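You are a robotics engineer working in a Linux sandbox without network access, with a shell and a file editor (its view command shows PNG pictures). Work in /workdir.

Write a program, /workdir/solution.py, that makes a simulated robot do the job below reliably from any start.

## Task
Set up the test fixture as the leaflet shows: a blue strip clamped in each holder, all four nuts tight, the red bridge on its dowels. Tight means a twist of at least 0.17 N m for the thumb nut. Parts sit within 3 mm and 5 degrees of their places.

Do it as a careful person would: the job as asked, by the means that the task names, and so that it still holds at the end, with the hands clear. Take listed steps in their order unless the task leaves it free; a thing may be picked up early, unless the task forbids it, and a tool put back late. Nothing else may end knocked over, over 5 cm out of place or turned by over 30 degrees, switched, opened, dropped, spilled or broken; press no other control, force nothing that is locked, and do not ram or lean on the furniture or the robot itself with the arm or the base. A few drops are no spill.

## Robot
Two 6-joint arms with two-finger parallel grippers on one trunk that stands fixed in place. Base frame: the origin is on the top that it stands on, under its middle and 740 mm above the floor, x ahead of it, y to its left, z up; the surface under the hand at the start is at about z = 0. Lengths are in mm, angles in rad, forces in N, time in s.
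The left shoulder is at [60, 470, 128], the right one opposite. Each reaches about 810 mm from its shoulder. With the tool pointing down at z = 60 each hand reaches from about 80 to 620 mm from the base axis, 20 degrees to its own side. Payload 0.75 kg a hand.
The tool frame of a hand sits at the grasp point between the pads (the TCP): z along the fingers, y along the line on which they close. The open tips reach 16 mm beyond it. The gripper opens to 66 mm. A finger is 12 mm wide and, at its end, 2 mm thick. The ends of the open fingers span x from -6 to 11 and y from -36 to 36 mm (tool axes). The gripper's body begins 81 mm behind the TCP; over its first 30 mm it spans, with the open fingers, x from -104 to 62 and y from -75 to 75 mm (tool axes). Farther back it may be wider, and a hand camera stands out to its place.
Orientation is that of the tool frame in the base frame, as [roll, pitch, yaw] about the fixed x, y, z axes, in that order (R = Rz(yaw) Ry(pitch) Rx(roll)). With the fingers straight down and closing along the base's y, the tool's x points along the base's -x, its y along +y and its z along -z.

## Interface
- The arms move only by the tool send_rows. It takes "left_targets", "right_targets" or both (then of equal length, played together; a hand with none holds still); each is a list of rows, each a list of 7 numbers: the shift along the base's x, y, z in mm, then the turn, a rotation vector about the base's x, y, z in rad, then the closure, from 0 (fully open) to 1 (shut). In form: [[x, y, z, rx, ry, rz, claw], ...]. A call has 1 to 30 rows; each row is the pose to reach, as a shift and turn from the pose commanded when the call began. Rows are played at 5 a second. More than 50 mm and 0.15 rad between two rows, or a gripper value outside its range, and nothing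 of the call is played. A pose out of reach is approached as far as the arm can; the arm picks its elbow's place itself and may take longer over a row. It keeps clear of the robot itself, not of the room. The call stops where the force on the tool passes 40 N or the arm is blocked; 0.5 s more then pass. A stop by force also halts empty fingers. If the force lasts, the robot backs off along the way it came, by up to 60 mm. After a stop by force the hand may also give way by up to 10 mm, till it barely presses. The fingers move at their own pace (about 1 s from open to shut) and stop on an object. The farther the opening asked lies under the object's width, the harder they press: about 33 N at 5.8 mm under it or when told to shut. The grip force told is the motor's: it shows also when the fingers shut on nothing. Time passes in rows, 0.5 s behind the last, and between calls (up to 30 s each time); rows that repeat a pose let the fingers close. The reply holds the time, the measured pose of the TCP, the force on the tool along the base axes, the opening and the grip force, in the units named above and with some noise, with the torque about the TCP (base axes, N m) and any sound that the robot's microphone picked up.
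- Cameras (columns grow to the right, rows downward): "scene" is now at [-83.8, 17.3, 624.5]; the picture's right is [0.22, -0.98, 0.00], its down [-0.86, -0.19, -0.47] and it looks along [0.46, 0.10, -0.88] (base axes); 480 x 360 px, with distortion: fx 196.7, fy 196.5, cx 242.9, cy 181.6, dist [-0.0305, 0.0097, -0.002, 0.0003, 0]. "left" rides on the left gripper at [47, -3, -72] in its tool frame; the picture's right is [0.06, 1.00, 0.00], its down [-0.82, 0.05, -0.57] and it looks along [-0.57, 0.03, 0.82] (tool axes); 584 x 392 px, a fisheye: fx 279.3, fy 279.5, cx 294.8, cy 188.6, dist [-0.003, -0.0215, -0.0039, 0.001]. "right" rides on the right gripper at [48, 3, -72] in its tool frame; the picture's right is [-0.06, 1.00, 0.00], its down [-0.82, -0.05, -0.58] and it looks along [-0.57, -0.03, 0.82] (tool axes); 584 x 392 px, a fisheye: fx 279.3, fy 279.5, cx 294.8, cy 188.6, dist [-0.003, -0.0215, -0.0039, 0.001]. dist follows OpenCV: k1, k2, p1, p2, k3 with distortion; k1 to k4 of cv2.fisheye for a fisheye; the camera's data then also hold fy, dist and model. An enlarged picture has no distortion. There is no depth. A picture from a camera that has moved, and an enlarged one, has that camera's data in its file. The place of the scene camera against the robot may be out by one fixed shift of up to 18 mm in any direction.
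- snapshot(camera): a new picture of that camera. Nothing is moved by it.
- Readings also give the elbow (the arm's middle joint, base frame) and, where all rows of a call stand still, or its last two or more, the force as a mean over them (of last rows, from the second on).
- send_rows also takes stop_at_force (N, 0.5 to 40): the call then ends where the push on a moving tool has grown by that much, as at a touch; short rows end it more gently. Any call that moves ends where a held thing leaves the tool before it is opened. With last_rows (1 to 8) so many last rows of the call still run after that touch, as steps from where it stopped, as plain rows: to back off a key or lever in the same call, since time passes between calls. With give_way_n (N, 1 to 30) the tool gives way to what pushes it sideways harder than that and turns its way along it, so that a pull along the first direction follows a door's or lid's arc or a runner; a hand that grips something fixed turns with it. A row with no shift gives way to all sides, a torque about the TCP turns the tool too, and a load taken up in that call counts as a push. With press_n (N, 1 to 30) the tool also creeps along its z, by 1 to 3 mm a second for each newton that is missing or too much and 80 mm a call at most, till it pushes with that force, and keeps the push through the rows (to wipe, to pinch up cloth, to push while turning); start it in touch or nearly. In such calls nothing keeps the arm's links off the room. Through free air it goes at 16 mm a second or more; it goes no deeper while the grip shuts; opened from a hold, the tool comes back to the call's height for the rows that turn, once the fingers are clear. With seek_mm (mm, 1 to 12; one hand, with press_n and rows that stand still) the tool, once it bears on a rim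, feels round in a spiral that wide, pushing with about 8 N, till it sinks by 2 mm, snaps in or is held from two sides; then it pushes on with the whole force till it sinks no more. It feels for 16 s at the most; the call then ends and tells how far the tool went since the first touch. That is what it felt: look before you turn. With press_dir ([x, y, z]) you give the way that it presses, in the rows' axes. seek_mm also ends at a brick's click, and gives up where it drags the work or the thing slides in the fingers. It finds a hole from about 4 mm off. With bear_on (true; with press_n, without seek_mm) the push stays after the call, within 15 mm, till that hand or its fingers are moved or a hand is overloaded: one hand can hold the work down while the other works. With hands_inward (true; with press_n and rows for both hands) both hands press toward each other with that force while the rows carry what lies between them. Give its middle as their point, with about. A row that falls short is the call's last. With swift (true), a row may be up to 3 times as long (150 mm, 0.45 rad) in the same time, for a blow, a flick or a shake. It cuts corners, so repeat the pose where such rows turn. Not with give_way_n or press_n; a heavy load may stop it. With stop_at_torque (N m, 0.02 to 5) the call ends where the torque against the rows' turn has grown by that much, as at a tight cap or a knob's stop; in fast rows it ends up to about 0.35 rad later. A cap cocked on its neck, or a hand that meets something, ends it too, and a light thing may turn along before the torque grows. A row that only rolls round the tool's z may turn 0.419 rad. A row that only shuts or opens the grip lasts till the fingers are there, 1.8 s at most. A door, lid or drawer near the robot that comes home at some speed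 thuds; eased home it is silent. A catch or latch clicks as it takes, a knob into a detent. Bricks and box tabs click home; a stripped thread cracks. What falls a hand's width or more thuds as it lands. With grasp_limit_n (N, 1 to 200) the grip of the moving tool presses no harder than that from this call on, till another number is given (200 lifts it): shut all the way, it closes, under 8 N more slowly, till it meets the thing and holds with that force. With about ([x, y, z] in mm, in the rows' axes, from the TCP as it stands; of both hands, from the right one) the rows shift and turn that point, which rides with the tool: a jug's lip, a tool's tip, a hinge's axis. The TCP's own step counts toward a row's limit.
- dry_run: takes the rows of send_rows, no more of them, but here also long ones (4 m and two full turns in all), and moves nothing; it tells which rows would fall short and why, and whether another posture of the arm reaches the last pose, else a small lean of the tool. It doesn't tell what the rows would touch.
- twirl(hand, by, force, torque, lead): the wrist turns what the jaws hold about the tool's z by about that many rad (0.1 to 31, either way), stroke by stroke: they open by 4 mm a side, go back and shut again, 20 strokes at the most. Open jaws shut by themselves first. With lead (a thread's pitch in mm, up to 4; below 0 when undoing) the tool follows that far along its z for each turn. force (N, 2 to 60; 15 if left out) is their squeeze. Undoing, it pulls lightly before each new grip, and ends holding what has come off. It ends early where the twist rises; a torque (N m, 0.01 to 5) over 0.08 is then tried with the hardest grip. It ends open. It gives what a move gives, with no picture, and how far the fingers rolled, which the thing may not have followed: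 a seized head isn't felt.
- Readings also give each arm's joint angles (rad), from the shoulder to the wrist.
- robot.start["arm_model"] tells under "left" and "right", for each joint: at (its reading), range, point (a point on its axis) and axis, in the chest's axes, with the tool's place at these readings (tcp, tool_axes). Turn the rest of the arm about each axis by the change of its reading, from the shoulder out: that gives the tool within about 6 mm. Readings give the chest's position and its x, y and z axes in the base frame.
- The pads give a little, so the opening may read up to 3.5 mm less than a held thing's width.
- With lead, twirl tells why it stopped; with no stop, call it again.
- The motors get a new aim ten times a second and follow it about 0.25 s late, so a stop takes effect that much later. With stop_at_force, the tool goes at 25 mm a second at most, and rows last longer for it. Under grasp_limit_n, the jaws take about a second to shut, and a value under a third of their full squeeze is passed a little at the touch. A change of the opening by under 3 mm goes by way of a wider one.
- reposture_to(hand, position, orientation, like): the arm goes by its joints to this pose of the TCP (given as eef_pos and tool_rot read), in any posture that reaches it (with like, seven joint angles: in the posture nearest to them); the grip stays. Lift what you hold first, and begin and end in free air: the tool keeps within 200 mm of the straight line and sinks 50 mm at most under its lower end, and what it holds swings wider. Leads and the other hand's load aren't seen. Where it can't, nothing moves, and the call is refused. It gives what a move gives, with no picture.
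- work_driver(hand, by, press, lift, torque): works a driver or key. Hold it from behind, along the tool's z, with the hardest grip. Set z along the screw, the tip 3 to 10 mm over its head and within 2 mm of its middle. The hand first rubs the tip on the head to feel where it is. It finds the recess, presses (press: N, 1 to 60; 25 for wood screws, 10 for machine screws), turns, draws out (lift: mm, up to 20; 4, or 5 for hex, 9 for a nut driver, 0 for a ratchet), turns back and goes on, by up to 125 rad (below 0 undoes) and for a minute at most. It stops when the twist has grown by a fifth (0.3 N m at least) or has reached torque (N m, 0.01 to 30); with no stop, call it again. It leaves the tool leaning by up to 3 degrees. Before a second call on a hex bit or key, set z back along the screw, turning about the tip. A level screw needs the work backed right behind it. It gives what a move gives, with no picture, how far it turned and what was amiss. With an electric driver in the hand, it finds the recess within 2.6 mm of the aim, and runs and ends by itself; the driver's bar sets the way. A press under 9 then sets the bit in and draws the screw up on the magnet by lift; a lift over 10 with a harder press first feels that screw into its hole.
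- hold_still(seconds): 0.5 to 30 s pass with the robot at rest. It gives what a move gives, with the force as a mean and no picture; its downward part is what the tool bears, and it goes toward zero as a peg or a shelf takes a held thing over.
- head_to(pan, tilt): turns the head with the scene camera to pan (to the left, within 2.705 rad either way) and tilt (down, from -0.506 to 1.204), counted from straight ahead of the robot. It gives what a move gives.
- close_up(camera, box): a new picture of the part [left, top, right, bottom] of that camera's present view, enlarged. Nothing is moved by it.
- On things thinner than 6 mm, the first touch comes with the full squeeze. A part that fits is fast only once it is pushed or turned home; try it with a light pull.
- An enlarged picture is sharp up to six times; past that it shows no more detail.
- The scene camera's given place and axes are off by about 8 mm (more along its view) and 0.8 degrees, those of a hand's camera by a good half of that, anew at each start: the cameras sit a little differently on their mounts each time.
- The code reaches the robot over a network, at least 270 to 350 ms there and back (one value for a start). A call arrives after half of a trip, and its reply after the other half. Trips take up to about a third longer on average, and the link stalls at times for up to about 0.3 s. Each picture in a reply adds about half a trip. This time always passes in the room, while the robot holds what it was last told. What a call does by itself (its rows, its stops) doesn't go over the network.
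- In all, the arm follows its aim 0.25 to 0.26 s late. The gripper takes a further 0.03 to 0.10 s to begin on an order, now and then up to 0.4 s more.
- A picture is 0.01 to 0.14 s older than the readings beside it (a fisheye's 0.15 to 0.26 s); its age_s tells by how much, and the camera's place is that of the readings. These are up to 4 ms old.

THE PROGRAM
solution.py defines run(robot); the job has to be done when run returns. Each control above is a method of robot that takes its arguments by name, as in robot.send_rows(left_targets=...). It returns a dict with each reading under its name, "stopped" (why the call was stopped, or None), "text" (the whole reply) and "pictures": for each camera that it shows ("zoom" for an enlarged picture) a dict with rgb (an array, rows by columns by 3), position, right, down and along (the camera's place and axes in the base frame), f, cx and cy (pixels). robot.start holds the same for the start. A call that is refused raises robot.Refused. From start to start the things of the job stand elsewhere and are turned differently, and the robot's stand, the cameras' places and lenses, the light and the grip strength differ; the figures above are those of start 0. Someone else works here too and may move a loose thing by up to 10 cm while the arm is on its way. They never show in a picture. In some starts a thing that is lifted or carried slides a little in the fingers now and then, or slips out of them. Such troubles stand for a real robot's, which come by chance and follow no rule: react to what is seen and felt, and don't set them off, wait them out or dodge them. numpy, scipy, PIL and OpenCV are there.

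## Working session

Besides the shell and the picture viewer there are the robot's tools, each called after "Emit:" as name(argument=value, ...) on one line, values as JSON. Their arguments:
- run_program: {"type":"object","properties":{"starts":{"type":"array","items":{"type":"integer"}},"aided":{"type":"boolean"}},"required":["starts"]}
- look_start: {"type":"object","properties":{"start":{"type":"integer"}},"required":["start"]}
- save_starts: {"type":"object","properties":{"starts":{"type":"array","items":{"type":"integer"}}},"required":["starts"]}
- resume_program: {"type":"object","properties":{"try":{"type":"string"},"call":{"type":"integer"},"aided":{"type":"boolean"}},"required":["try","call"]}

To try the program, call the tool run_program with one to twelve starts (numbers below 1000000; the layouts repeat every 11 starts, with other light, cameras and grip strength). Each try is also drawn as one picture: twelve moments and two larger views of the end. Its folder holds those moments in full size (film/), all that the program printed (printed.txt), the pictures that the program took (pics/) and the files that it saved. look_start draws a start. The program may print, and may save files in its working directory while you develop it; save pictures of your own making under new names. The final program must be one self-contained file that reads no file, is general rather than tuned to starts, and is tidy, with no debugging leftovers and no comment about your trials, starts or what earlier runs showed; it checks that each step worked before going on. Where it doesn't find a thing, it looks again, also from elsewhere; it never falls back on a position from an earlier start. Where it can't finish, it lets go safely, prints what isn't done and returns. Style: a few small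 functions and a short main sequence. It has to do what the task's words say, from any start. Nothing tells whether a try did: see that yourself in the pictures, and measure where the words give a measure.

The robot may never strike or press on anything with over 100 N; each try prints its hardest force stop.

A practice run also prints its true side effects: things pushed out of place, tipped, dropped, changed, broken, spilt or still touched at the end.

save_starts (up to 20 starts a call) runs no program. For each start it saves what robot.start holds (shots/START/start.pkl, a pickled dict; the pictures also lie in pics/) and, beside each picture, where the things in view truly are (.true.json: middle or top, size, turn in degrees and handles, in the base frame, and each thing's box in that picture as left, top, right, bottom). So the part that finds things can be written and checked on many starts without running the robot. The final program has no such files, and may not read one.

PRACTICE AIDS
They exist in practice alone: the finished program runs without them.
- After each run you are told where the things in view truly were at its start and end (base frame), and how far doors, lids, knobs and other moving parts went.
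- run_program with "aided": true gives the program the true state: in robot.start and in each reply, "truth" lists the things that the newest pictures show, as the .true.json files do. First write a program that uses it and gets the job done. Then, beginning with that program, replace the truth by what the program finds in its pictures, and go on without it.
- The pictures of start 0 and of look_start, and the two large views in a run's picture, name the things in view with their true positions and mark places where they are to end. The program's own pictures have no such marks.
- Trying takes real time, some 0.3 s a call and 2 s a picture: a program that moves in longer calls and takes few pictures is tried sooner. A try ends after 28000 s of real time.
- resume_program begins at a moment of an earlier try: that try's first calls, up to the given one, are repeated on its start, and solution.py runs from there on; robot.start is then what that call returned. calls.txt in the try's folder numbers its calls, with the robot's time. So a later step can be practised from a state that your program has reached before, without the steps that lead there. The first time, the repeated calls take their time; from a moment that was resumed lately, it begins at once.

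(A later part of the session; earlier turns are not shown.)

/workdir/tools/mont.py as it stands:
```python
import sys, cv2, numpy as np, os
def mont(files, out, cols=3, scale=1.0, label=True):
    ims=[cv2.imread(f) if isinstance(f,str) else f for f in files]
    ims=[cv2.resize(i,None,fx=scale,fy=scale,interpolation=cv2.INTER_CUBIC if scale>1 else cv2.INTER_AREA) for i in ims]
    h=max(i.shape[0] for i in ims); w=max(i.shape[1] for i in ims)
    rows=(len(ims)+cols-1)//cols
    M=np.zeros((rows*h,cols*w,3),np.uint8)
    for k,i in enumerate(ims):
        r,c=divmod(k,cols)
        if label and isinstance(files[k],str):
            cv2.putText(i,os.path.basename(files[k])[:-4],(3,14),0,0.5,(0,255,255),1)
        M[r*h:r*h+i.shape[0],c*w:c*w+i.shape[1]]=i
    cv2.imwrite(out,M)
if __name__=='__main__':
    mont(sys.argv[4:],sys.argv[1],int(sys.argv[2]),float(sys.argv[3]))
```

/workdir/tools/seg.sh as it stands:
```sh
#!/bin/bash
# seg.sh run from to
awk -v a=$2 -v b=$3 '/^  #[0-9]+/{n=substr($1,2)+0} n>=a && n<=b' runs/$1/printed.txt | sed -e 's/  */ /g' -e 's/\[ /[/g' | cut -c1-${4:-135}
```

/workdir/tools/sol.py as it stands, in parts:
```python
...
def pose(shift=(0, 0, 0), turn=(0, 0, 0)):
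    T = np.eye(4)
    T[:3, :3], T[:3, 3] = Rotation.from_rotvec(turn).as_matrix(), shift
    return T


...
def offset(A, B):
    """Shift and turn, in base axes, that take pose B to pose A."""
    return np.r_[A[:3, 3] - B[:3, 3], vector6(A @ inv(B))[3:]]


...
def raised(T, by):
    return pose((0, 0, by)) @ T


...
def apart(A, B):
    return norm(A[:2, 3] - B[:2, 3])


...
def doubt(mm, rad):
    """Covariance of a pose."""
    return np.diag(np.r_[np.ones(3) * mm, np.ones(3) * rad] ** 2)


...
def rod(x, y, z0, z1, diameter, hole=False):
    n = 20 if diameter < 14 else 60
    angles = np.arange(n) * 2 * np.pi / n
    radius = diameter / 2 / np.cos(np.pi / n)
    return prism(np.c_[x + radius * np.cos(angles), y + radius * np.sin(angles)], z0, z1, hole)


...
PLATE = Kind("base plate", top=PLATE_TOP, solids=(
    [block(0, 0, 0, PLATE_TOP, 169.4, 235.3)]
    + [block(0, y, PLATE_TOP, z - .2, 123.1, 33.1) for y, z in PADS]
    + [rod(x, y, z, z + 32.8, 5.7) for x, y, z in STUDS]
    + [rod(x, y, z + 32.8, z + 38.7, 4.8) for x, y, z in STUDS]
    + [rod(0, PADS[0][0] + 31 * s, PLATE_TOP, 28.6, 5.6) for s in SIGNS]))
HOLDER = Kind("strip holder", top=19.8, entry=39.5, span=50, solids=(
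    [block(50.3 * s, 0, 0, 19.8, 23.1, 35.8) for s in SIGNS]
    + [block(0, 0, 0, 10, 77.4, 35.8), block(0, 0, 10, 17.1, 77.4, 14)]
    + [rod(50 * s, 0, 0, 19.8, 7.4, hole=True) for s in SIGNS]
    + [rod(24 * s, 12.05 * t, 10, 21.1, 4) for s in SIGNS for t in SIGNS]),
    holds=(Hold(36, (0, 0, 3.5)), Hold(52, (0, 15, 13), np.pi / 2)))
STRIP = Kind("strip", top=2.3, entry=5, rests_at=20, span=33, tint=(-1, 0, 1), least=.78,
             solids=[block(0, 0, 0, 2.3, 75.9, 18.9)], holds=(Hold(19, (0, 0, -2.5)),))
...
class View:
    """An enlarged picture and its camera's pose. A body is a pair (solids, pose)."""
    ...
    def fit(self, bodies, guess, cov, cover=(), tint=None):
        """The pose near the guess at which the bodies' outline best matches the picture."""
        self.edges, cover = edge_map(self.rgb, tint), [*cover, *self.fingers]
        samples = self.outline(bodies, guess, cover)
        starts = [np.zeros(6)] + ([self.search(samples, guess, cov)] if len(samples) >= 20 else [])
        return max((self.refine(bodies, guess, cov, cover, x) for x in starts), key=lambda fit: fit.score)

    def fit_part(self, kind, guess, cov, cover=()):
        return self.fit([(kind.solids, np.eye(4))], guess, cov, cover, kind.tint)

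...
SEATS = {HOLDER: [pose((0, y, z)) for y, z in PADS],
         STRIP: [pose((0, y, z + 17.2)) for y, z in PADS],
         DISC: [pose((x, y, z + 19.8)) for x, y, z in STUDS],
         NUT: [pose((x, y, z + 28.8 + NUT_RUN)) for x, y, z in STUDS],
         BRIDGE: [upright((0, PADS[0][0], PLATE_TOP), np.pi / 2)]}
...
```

View /tmp/m.jpg

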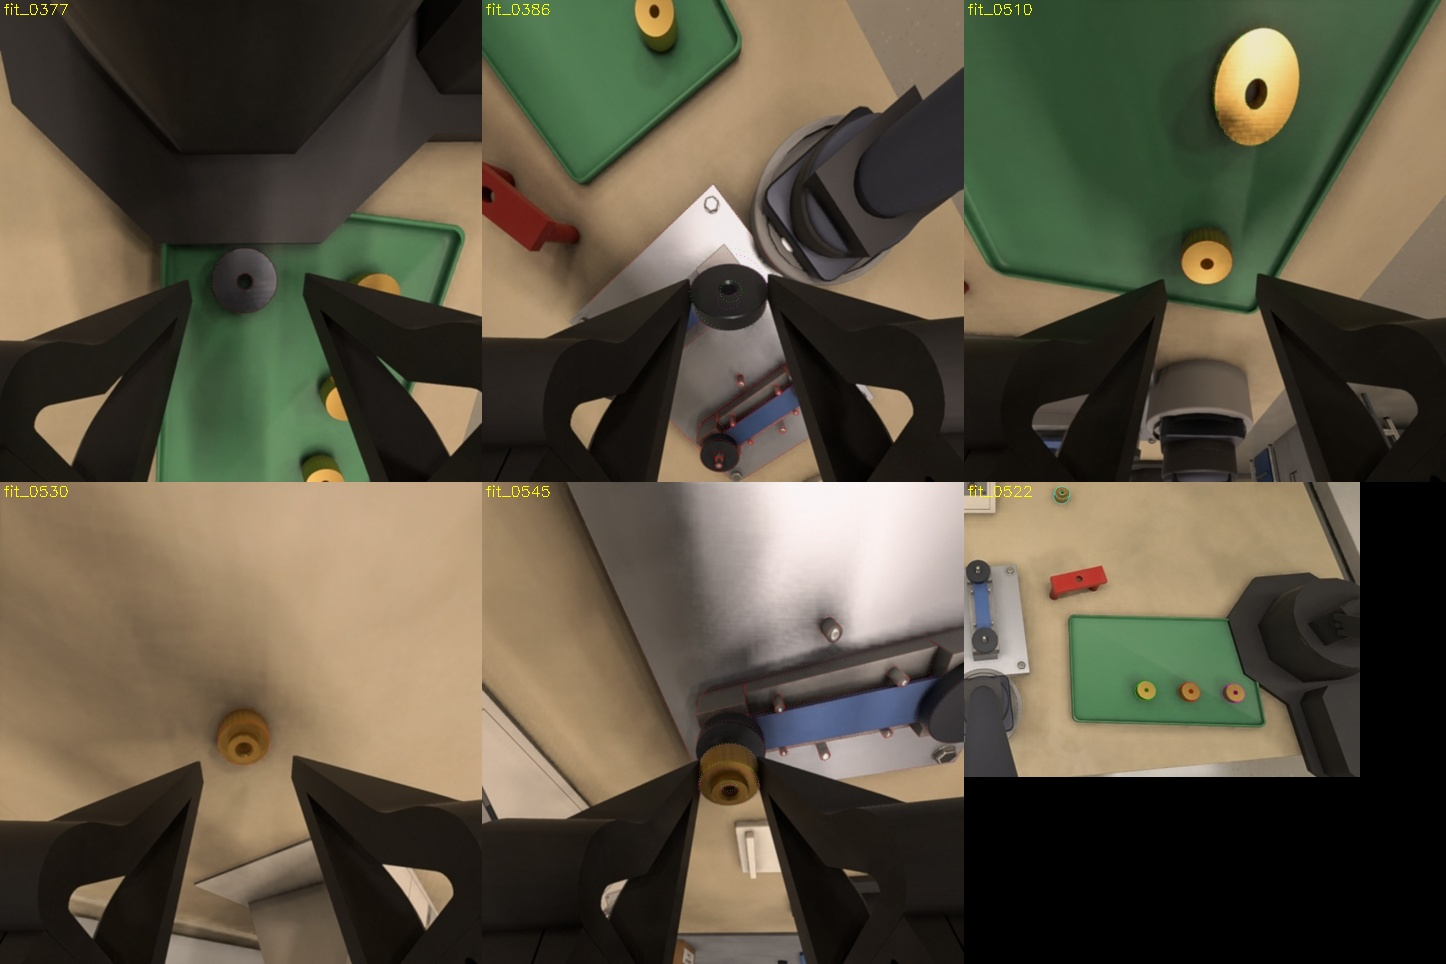

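```bash
cd /workdir && grep -B3 "thumb nut score 0.[5-9].*at \[ *5[0-9][0-9]" runs/014_start31/printed.txt | grep -E "close_up|at \[ *5[0-9][0-9]" | sed -e 's/  */ /g' | cut -c1-130 | head; tools/seg.sh 014_start32 55 92 330 | sed -e 's/no clear posture reaches the last pose from here/NCP/; s/the arm would meet the robot.s body/BODY/g; s/ hand would fall short//' | cut -c1-250 | grep -v "fit "
```

```text
 #725 close_up scene
 fit find thumb nut score 0.63 size 124 d [-1.63 -1. 1.12 0.1 0. -0.03] at [501.37 326. 1.12]
 #811 close_up scene
 fit find thumb nut score 0.63 size 118 d [-1.75 -0.69 0.71 0.12 -0.05 0. ] at [595.25 304.31 0.71]
 #55 close_up left
===== #55 t96 install strip holder
 #56 t98 grip l [0. 0. 0.] -> [130.2 -5.5 103. ] [1.2 0.7 1.4] F [1.3, -2.9, -4.9] 0.0 gap 49.8 
 #57 dry every row is in reach
 #58 dry left: row 2 (row 2: BODY; short by 52.0 mm and 0.017 rad; NCP; it does with the tool turned by [0.506,
 #59 dry every row is in reach
 #60 dry left: row 2 (row 2: BODY; short by 29.0 mm and 0.0 rad; NCP; it does with the tool turned by [0.244, 0
 #61 dry every row is in reach
 #62 dry left: row 2 (row 2: BODY; short by 64.0 mm and 0.017 rad; NCP)
 #63 dry every row is in reach
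 #64 dry every row is in reach
 #65 t102 move l [0.2 -0. 35. ] -> [130.2 -6.4 137.5] [1.5 0.7 1.4] F [0.2, -2.7, -5.5] -0.02 gap 49.8 
 #66 t106 move l [-136.4 337.7 -6.2] -> [-2.6 332.7 148. ] [-2.2 -23.4 15.9] F [-1.5, -3.1, 0.5] -0.12 gap 49.8 
 #67 t108 move l [-1.9 3.3 -57.4] -> [-4. 337.4 93.1] [-0.4 -22.7 16. ] F [-0.9, 0.3, 5.4] -0.01 gap 49.8 
 #68 close_up left
 #69 t112 move l [3.5 0.8 -44. ] -> [-2.5 336.8 49.9] [0.1 -22.6 16.3] F [-1.4, -0.7, 5.7] 0.18 gap 49.8 
 #70 close_up left
 #71 t115 move l [2.3 1.3 -18.1] -> [-2.3 335.8 36.7] [-0.6 -22.5 16.9] F [-5.1, -3.8, 6.7] 0.37 gap 49.6 left hand out of reach, approached as far as the arm can: row 2 (row 2: BODY; short by 4.0 mm and 0.0 rad)
TROUBLE #71 the hand does not get there
 #72 t116 grip l [0. 0. 0.] -> [-2.1 336. 36.1] [-0.7 -22.5 17.2] F [-5.4, -4.9, 7.2] 0.37 gap 49.4 
 #73 t118 move l [1. -0.6 55.5] -> [3.8 341.7 85.6] [0.6 -24. 15.8] F [-0.7, -0.8, -6.7] -0.1 gap 50.1 
===== #73 t118 install strip holder
 #74 t120 move l [0.6 -0.2 52.7] -> [3.4 340.4 137.6] [0.8 -24. 15.6] F [-0.8, -1.1, -5.8] -0.02 gap 50.1 
 #75 t124 move l [263.6 73.8 82.2] -> [254.7 397.6 220.8] [-0.6 1.5 -22.7] F [-5.7, 0.9, -5.5] 0.03 gap 50.1 
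 #76 close_up scene
 #77 t128 grip l [0. 0. 0.] -> [255.6 397.7 221.7] [-0.6 1.5 -22.7] F [-4.6, 0.9, -4.4] -0.01 gap 50.1 
 #78 dry every row is in reach
 #79 dry left: row 2 (row 2: BODY; short by 72.0 mm and 0.017 rad; NCP; it does with the tool turned by [0.506,
 #80 dry every row is in reach
 #81 dry left: row 2 (row 2: BODY; short by 51.0 mm and 0.017 rad; NCP; it does with the tool turned by [0.244,
 #82 dry every row is in reach
 #83 dry left: row 2 (row 2: BODY; short by 82.0 mm and 0.035 rad; NCP)
 #84 dry every row is in reach
 #85 dry every row is in reach
 #86 t134 move l [-267.2 -75.6 -91.2] -> [1.6 338.9 131.1] [0.6 -24.3 15.9] F [4.6, 4.6, -1.8] -0.01 gap 50.1 
 #87 t135 move l [-6.5 -2.7 -40.2] -> [-7.9 333.2 93.5] [-0.6 -22.1 16.1] F [-2.4, -0.9, 4.7] 0.01 gap 50.1 
 #88 close_up left
 #89 t139 move l [7.4 5. -44.8] -> [-2.4 336.9 50.9] [-0.1 -22.1 16.1] F [-4.1, -3.2, 8.6] 0.32 gap 49.5 
 #90 close_up left
 #91 t142 move l [2.3 1.4 -19. ] -> [-1.7 336.4 46.2] [-0.6 -22.5 17.1] F [-5.1, -3.0, 7.2] 0.42 gap 49.7 left hand out of reach, approached as far as the arm can: row 1 (row 1: BODY; short by 5.0 mm and 0.0 rad)
TROUBLE #91 the hand does not get there
 #92 t143 grip l [0. 0. 0.] -> [-1.7 336.4 46.1] [-0.6 -22.5 17.1] F [-5.5, -2.9, 7.8] 0.39 gap 49.7 
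```

```bash
cd /workdir && tools/seg.sh 014_start28 100 150 200 | grep -v dry | grep -v "score 0.[0-4]" | cut -c1-140 | head -48; ls runs/014_start28/fit_01[0-5]*.jpg | xargs -n1 basename | tr '\n' ' '
```

```text
 #101 t138 move l [-229.6 -64.2 -93.3] -> [44.2 333.9 133.3] [0.2 10.9 -82.2] F [1.3, 0.8, 5.0] -0.07 gap 59.8 
 #102 t139 move l [-4.5 -1.3 -34.1] -> [38.3 332.8 99.3] [-0.1 11.2 -83. ] F [1.5, -0.3, 4.6] -0.05 gap 59.8 
 #103 close_up left
 fit find strip holder score 0.76 size 1586 d [0.31 -0.28 -0.1 -0.23 -0.48 0.85] at [32.18 351.55 0.18]
 #104 t143 move l [-3. -2.5 -40.3] -> [35.6 330.1 58.5] [-0. 11.6 -83.3] F [0.8, -1.4, 4.3] -0.09 gap 59.8 
 #105 close_up left
 fit find strip holder score 0.75 size 1735 d [-0.17 -0.03 0.06 -0.27 -0.49 0.85] at [32.01 351.52 0.24]
 #106 t146 move l [-0.6 0.3 -17.4] -> [34.2 329.9 40.7] [-0. 11.5 -82.7] F [0.8, -1.1, 5.3] -0.06 gap 59.8 
 #107 t147 step_down l [0.4 0.5 -5.9] -> [34.1 330.9 35.5] [-0. 11.6 -82.6] F [-0.1, -0.4, 4.4] -0.08 gap 59.8 
 #108 t148 step_down l [0.5 -0.3 -5.3] -> [34. 329.9 30. ] [-0.1 11.6 -82.9] F [-1.0, -0.7, 5.9] -0.08 gap 59.8 
 #109 t150 step_down l [0.5 0.4 -0.8] -> [34.2 330.6 28.7] [0.4 11.7 -82.7] F [0.6, -1.3, 3.2] 0.02 gap 59.8 
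 > come_down 3 calls [-0.25 0.12 -0.35 0.24 -0.35 0.02]
 #110 t151 grip l [0. 0. 0.] -> [34.7 331.6 28. ] [0.4 11.7 -82.7] F [-1.6, -5.9, 2.1] -0.12 gap 51.4 
 #111 t153 move l [-1.7 1.2 120.9] -> [35.5 333.6 79.8] [0.5 11.8 -82.5] F [0.4, -0.7, 4.2] 0.05 gap 0.0 stopped in row 6 (left hand): the h
TROUBLE #111 stopped in row 6 (left hand): the held thing left the tool; the commanded pose is now the measured one
 #112 t155 grip l [0. 0. 0.] -> [35.5 333.7 77.9] [0.6 12. -82.5] F [0.5, -2.6, 4.0] -0.01 gap 60.0 
 #113 t158 move l [-0.6 0.5 55. ] -> [35.5 336.4 129.4] [0.7 12.6 -82.5] F [-0.3, -1.1, -6.4] 0.01 gap 60.0 
===== #113 t158 install strip holder
 #114 t161 move l [237. 62.8 92.3] -> [256.7 397.1 221.4] [-0.4 -0. -23.4] F [-6.0, 1.2, -3.7] -0.05 gap 60.0 
 #115 close_up scene
 fit find strip holder score 0.59 size 876 d [1.21 1.15 -2.31 0.07 -0.25 -1.42] at [34.21 328.15 -2.31]
 #116 t164 grip l [0. 0. 0.] -> [258.4 397.1 221.8] [-0.4 -0.2 -23. ] F [-3.9, 0.9, -3.4] -0.02 gap 50.1 
 #129 t169 grip l [0. 0. 0.] -> [258.7 396.7 222.3] [-0.5 -0.2 -23.2] F [-4.4, 0.8, -3.3] 0.03 gap 60.1 
 #136 t174 move l [-239.7 -88.1 -94.1] -> [33.7 311.3 130.5] [0.4 11.4 -97.5] F [1.9, 5.3, -0.8] -0.07 gap 60.1 
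 #137 t176 move l [-2.1 -4.4 -33.8] -> [30.4 303.3 99. ] [-0.2 11.1 -98.3] F [0.2, 0.1, 4.8] -0.05 gap 60.1 
 #138 close_up left
 fit find strip holder score 0.76 size 1592 d [0.44 0.61 2.14 -0.45 -0.16 1.3 ] at [28.65 324.76 -0.17]
 #139 t180 move l [-4.3 0.3 -40.3] -> [25.5 303.4 57.3] [-0.2 11.4 -98.2] F [0.9, -1.7, 4.4] -0.07 gap 60.1 
 #140 close_up left
 fit find strip holder score 0.74 size 1730 d [-0.09 -0.11 0.42 -0.55 -0.18 1.31] at [28.57 324.65 0.25]
 #141 t182 move l [0.5 0.2 -16.2] -> [25.5 304.2 41.8] [0.1 11.6 -97.7] F [-0.4, 0.0, 5.4] 0.01 gap 60.1 
 #142 t184 step_down l [0.1 -0.4 -6.1] -> [25.3 303.3 35.7] [0.2 11.6 -97.7] F [0.2, -0.6, 4.9] 0.06 gap 60.1 
 #143 t185 step_down l [0.3 0.3 -5.3] -> [25.9 304.1 30.6] [0.3 11.3 -98. ] F [-0.2, -0.9, 5.4] 0.1 gap 60.1 
 #144 t187 step_down l [-0.3 -0.2 -1.1] -> [25.4 304.4 29.5] [0.3 11.3 -98. ] F [-0.1, -1.1, 4.8] 0.02 gap 60.1 
 > come_down 3 calls [-0.05 0.6 0.29 -0.21 -0.23 -0.12]
 #145 t189 grip l [0. 0. 0.] -> [25.6 305. 28.8] [0.1 11.5 -98.1] F [-1.1, 0.7, 1.7] -0.06 gap 51.7 
 #146 t191 move l [-1.4 1.2 120. ] -> [24.9 307. 141.6] [0.4 12.8 -98.2] F [1.6, -2.3, -11.1] 0.06 gap 51.7 
 #147 t195 move l [109.4 -228.2 0.9] -> [128.2 80.5 139.7] [-0.7 11.1 -90.7] F [-2.8, 11.9, -7.9] 0.05 gap 51.7 
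 #148 t196 move l [-0.1 0. -19.4] -> [129.9 79.3 123.7] [-0.1 11. -90.3] F [0.3, -1.4, -1.0] 0.01 gap 51.7 
 #149 close_up left
 fit learn_place base plate score 0.64 size 2558 d [-1.84 -0.41 0.1 -0.11 -0.02 -0.02] at [126.04 49.3 0.1 ]
 fit <genexpr> strip holder score 0.77 size 1522 d [-0.82 -4.43 -2.25 -12.59 0.02 -0.24] at [130.65 95.93 92.29]
 fit <genexpr> strip holder score 0.77 size 1522 d [-0.81 -4.51 -2.23 -12.94 0.02 -0.24] at [130.65 95.85 92.31]
 #150 t200 move l [-2.5 -0.4 -23.3] -> [128.5 80.1 99.5] [0.1 24.3 -90.3] F [-2.1, 13.8, -6.7] 0.07 gap 51.7 
fit_0103.jpg fit_0105.jpg fit_0115.jpg fit_0138.jpg fit_0140.jpg fit_0149.jpg fit_0152.jpg 
```

```bash
cd /workdir && python3 tools/mont.py /tmp/m.jpg 2 0.75 runs/014_start31/fit_0725.jpg runs/014_start31/fit_0811.jpg runs/014_start32/fit_0070.jpg runs/014_start28/fit_0105.jpg
```

```text
(no output)
```

View /tmp/m.jpg

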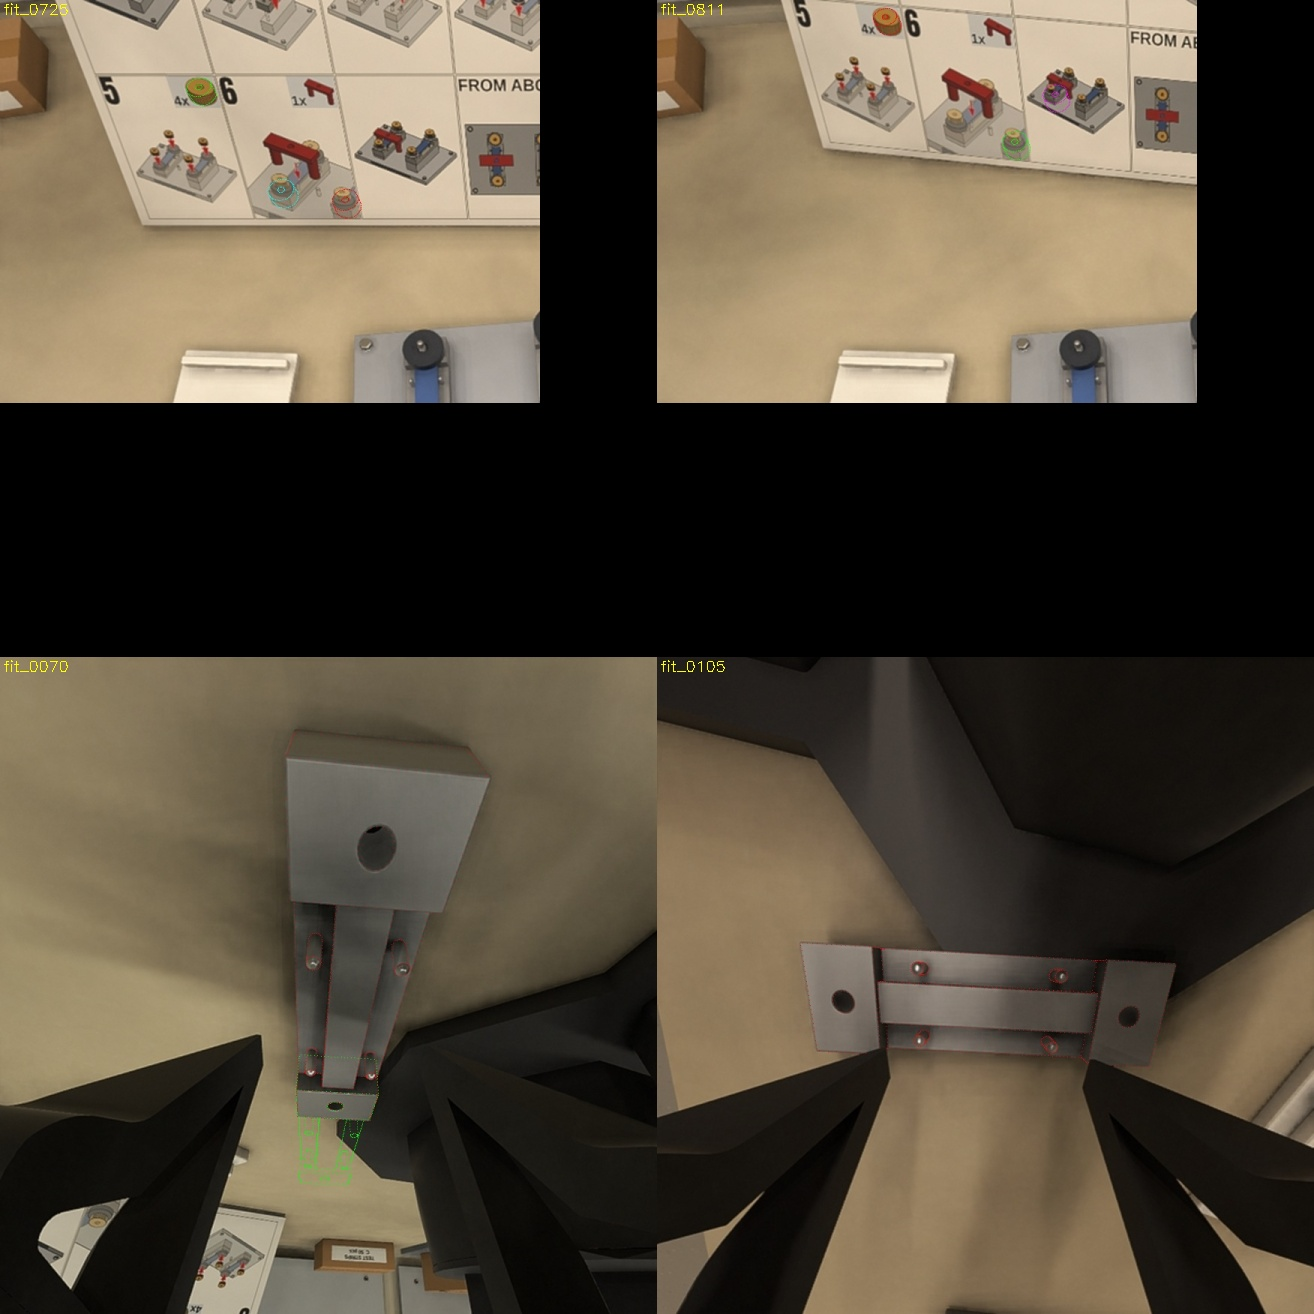

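```bash
cd /workdir && cat > tools/t8.py <<'E'
import pickle, sys, glob
sys.path.insert(0,'tools')
from sol import *
from multiprocessing import Pool
np.set_printoptions(precision=2, suppress=True, linewidth=200)
DEG=np.array([1,1,1,57.3,57.3,57.3])
def one(d):
    L=pickle.load(open(d+'/log.pkl','rb'))['log']; out=[]
    pics={e['n']:e['reply']['pictures']['zoom'] for e in L if e['call']=='close_up'}
    plate=next(e['state']['plate'] for e in L if e['call']=='state')
    done=set()
    for e in L:
        if e['call']=='fit' and e['name']=='strip' and e['who'] in('<genexpr>','inspect') and e['n'] not in done and len(done)<6:
            done.add(e['n'])
            v=View(pics[e['n']]); v.camera=e['camera']
            seat=min((plate@s for s in SEATS[HOLDER]),key=lambda s:apart(s,e['fit']['pose']))
            f=v.fit_part(HOLDER,seat,doubt((1,1,.1),(.001,.001,.015)),[(STRIP.solids,e['fit']['pose']),(PLATE.solids,plate)])
            o=offset(f.pose,seat)*DEG
            out.append(f"{o[[0,1,5]]}"+(f" strip-holder {(offset(e['fit']['pose'],f.pose)*DEG)[[0,1,5]]}\n  " if e['who']=='inspect' else ''))
    return d[-2:]+' '+' '.join(out)
with Pool(6) as p: print('\n'.join(s.rstrip() for s in p.map(one,sorted(glob.glob('runs/014_*')))))
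E
nproc; python3 tools/t8.py
```

```text
2
22 [-0.27 -0.56 -0.23] [-0.14 -0.29 -0.08] [-0.21 -0.09 -0.07] strip-holder [ 0.05 -0.38  0.16]
   [-0.28  0.53 -0.04] [-0.13  0.34  0.03] [-0.08 -0.31 -0.03] strip-holder [-0.34 -0.44  0.03]
23 [0.21 0.12 0.25] [0.12 0.16 0.18] [0.11 0.2  0.27] strip-holder [ 0.06  0.31 -0.15]
   [-0.01  0.16  0.07] [0.05 0.17 0.03] [ 0.01  0.09 -0.04] strip-holder [0.5  0.42 0.06]
24 [ 0.02 -0.3  -0.61] [ 0.05 -0.25 -0.53] [-0.   -0.76 -0.29] strip-holder [0.19 0.48 0.19]
   [ 0.29  0.45 -0.27] [0.23 0.37 0.05] [ 0.24  0.41 -0.09] strip-holder [-0.35  0.46  0.08]
25 [-0.37 -0.7  -0.33] [-0.16 -0.47 -0.11] [-0.2  -0.55 -0.11] strip-holder [-0.99 -0.14 -0.3 ]
   [-0.73  1.    0.22] [-0.41  0.62  0.16] [-0.47  0.18 -0.17] strip-holder [-0.36 -0.53 -0.07]
26 [-0.07 -0.18  0.25] [-0.03  0.03  0.33] [-0.05 -0.09  0.27] strip-holder [ 0.32 -0.42  0.11]
   [0.29 0.38 0.03] [0.03 0.26 0.16] [ 0.09 -0.29 -0.17] strip-holder [-0.04  7.46 -0.17]
27 [-0.24 -0.43 -0.71] [-0.15 -0.34 -0.6 ] [-0.09 -0.3  -0.48] strip-holder [-0.35  0.    0.15]
   [-0.53  0.25 -0.15] [-0.35  0.21 -0.05] [-0.34  0.26 -0.04] strip-holder [-0.22 -0.49  0.08]
28 [ 0.04 -0.86 -1.02] [ 0.03 -0.58 -0.75] [ 0.07 -0.59 -0.28] strip-holder [-0.27 -0.43  0.05]
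   [-0.3   0.5  -0.08] [-0.11  0.13 -0.17] [-0.16  0.26  0.15] strip-holder [ 0.16 -0.44  0.01]
29 [-0.21 -0.57 -0.94] [-0.18 -0.45 -0.81] [-0.16 -0.06 -0.74] strip-holder [ 0.52 -0.23  0.39]
   [-0.44  0.03 -0.46] [-0.3   0.29 -0.02] [-0.33  0.08 -0.25] strip-holder [-0.41 -0.47 -0.01]
30 [0.13 0.27 0.05] [ 0.1   0.18 -0.04] [ 0.1  -0.44  0.09] strip-holder [-0.04 -0.42 -0.04]
   [-0.12  0.4   0.09] [0.01 0.17 0.04] [-0.12  0.18 -0.07] strip-holder [0.54 0.54 0.05]
31 [-0.6   0.18  0.11] [-0.35  0.17  0.11] [-0.39 -0.29  0.23] strip-holder [ 0.06 -0.45  0.05]
   [0.3  0.12 0.05] [ 0.07 -0.07 -0.17] [ 0.19 -0.22 -0.09] strip-holder [ 0.36 -0.41  0.11]
32
```

```bash
cd /workdir && cat > tools/t9.py <<'E'
import pickle, sys, glob
sys.path.insert(0,'tools')
from sol import *
np.set_printoptions(precision=2, suppress=True, linewidth=200)
L=pickle.load(open('runs/014_start31/log.pkl','rb'))['log']
pics={e['n']:e['reply']['pictures']['zoom'] for e in L if e['call']=='close_up'}
es=[next(e for e in L if e['call']=='fit' and e['n']==n and e['name']=='thumb nut') for n in (528,530,541,545,598)]
for h in (9,10,11,12):
  for dia in (12,14,16):
    solids=[rod(0,0,0,h,24.2),rod(0,0,h,15,dia),rod(0,0,0,15,6.25,hole=True)]
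    r=[]
    for e in es:
        v=View(pics[e['n']]); v.camera=e['camera']
        f=v.fit([(solids,np.eye(4))],raised(e['fit']['pose'],15-h),doubt(2,.03))
        r+=[f.score,f.pose[2,3]]
    print(h,dia,np.array(r[::2]),np.array(r[1::2]))
E
python3 tools/t9.py; python3 - <<'E'
import json,glob
for s in range(11):
    t=json.load(open(glob.glob(f'/workdir/shots/{s}/pics/*scene.true.json')[0]))
    t=t if isinstance(t,list) else t.get('things',t)
    print(s,[(o['name'][:12],[round(x) for x in (o.get('middle') or o.get('top'))],[round(x) for x in o['size']]) for o in t if not any(k in o['name'] for k in('nut','disc','holder','plate','strip ')) and o['name']!='strip'])
E
```

```text
9 12 [0.69 0.68 0.48 0.53 0.7 ] [  3.95   3.85 102.15  69.96   4.06]
9 14 [0.74 0.66 0.6  0.62 0.75] [  3.57   3.93 101.62  68.86   3.57]
9 16 [0.68 0.61 0.54 0.61 0.68] [ 3.56  3.29 98.9  65.94  3.7 ]
10 12 [0.7  0.67 0.55 0.58 0.7 ] [  2.04   2.15 101.74  68.59   1.96]
10 14 [0.74 0.67 0.64 0.68 0.74] [  2.21   1.89 100.42  67.76   2.25]
10 16 [0.68 0.68 0.6  0.66 0.68] [  1.73   2.41 100.    66.74   1.87]
11 12 [0.7  0.67 0.55 0.65 0.7 ] [ 0.37  0.5  99.43 65.79  0.17]
11 14 [0.74 0.71 0.63 0.69 0.73] [ 0.74  0.28 99.18 66.47  0.74]
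11 16 [0.68 0.69 0.64 0.72 0.69] [-0.9   1.16 98.93 65.8  -0.9 ]
12 12 [0.7  0.7  0.62 0.69 0.7 ] [-1.3  -1.43 96.99 64.51 -1.67]
12 14 [0.73 0.71 0.61 0.65 0.72] [-0.76 -1.14 97.8  65.08 -0.78]
12 16 [0.68 0.68 0.63 0.71 0.69] [-2.68 -1.12 97.53 64.83 -2.68]Traceback (most recent call last):
  File "<stdin>", line 5, in <module>
TypeError: 'NoneType' object is not iterable
```

```bash
cd /workdir && cat tools/strokes.py; python3 tools/strokes.py 014_start22 014_start24 014_start27 014_start28 014_start29 | cut -c1-200 | head -60
```

```text
import pickle, numpy as np, sys
for d in sys.argv[1:]:
    L=[e for e in pickle.load(open(f'runs/{d}/log.pkl','rb'))['log'] if 'reply' in e]; print(d)
    out=[];n=0
    for p,e in zip(L,L[1:]):
        if e['call']=='reposture_to':
            if out: print('  ',' | '.join(out))
            out=[];n=0
        if 'stop_at_torque' in e['args']:
            s='left' if 'left_targets' in e['args'] else 'right'; r=e['reply']; n+=1
            dq=abs(r[s+'_joint angles'][6]-p['reply'][s+'_joint angles'][6]); dp=np.subtract(r[s+'_eef_pos'],p['reply'][s+'_eef_pos'])
            if n==1: z0=p['reply'][s+'_eef_pos'][2]; out.append(f"{s[0]} #{e['n']}")
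            if n==5: out.append(f"ecc {np.linalg.norm(dp[:2]):.1f}")
            if r['stopped'] or dq<2: out.append(f"{n}: {dq:.2f} off {np.linalg.norm(dp[:2]):.1f} z {r[s+'_eef_pos'][2]-z0:.1f} "+('' if not r['stopped'] else 'T' if 'torque' in r['stopped'] else 'EJECT'))
    print('  ',' | '.join(out))
014_start22
   l #519 | ecc 1.5 | 15: 1.27 off 3.8 z -8.7 T | 16: 0.05 off 2.4 z -7.3 T
   l #564 | ecc 1.3 | 15: 0.87 off 1.9 z -6.3 T | 16: 0.50 off 0.5 z -6.2 T
   r #611 | ecc 3.0 | 15: 1.10 off 3.8 z -10.9 T | 16: 0.10 off 3.2 z -8.2 T
   r #655 | ecc 1.2 | 15: 1.08 off 1.6 z -9.6 T | 16: 0.18 off 3.4 z -7.9 T
014_start24
   r #566 | ecc 2.5 | 15: 1.44 off 4.5 z -8.8 T | 16: 0.18 off 4.6 z -7.2 T
   r #613 | ecc 0.6 | 15: 1.28 off 5.1 z -7.2 T | 16: 0.30 off 1.9 z -5.6 T
   l #660 | ecc 2.6 | 15: 2.23 off 1.4 z -8.0 T | 16: 0.06 off 1.3 z -7.6 T
   l #711 | ecc 1.6 | 15: 2.24 off 2.3 z -6.1 T | 16: 0.07 off 2.7 z -3.9 T
014_start27
   l #525 | ecc 4.0 | 15: 1.70 off 3.2 z -7.4 T | 16: 0.42 off 3.7 z -6.4 T
   l #572 | ecc 1.9 | 15: 1.49 off 1.1 z -6.6 T | 16: 0.05 off 0.9 z -5.3 T
   r #618 | ecc 1.6 | 15: 0.55 off 2.9 z -9.1 T | 16: 0.12 off 2.1 z -8.5 T
   r #666 | ecc 1.1 | 15: 0.89 off 0.7 z -7.1 T | 16: 0.04 off 1.2 z -6.6 T
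014_start28
   l #692 | ecc 5.3 | 15: 2.63 off 4.4 z -6.7 T | 16: 0.20 off 6.2 z -3.7 T
   l #738 | ecc 3.5 | 15: 2.43 off 4.9 z -6.7 T | 16: 0.43 off 7.8 z -5.8 T
   r #784 | ecc 5.2 | 15: 1.53 off 7.4 z -11.1 T | 16: 0.15 off 5.1 z -9.2 T
   r #830 | ecc 3.4 | 15: 1.71 off 8.1 z -8.4 T | 16: 0.20 off 4.6 z -7.1 T
014_start29
   l #541 | ecc 1.9 | 15: 2.19 off 0.8 z -6.6 T | 16: 0.14 off 1.8 z -5.5 T
   l #587 | ecc 6.6 | 15: 2.45 off 4.7 z -8.4 T | 16: 0.52 off 2.6 z -5.8 EJECT
   l #632 | 1: 0.13 off 14.7 z 2.5 T | 2: 0.18 off 1.7 z 0.6 T
   r #649 | ecc 2.5 | 15: 0.74 off 2.4 z -9.2 T | 16: 0.06 off 2.6 z -8.2 T
   r #694 | ecc 3.3 | 15: 1.00 off 2.5 z -10.2 T | 16: 0.05 off 3.3 z -9.2 T
```

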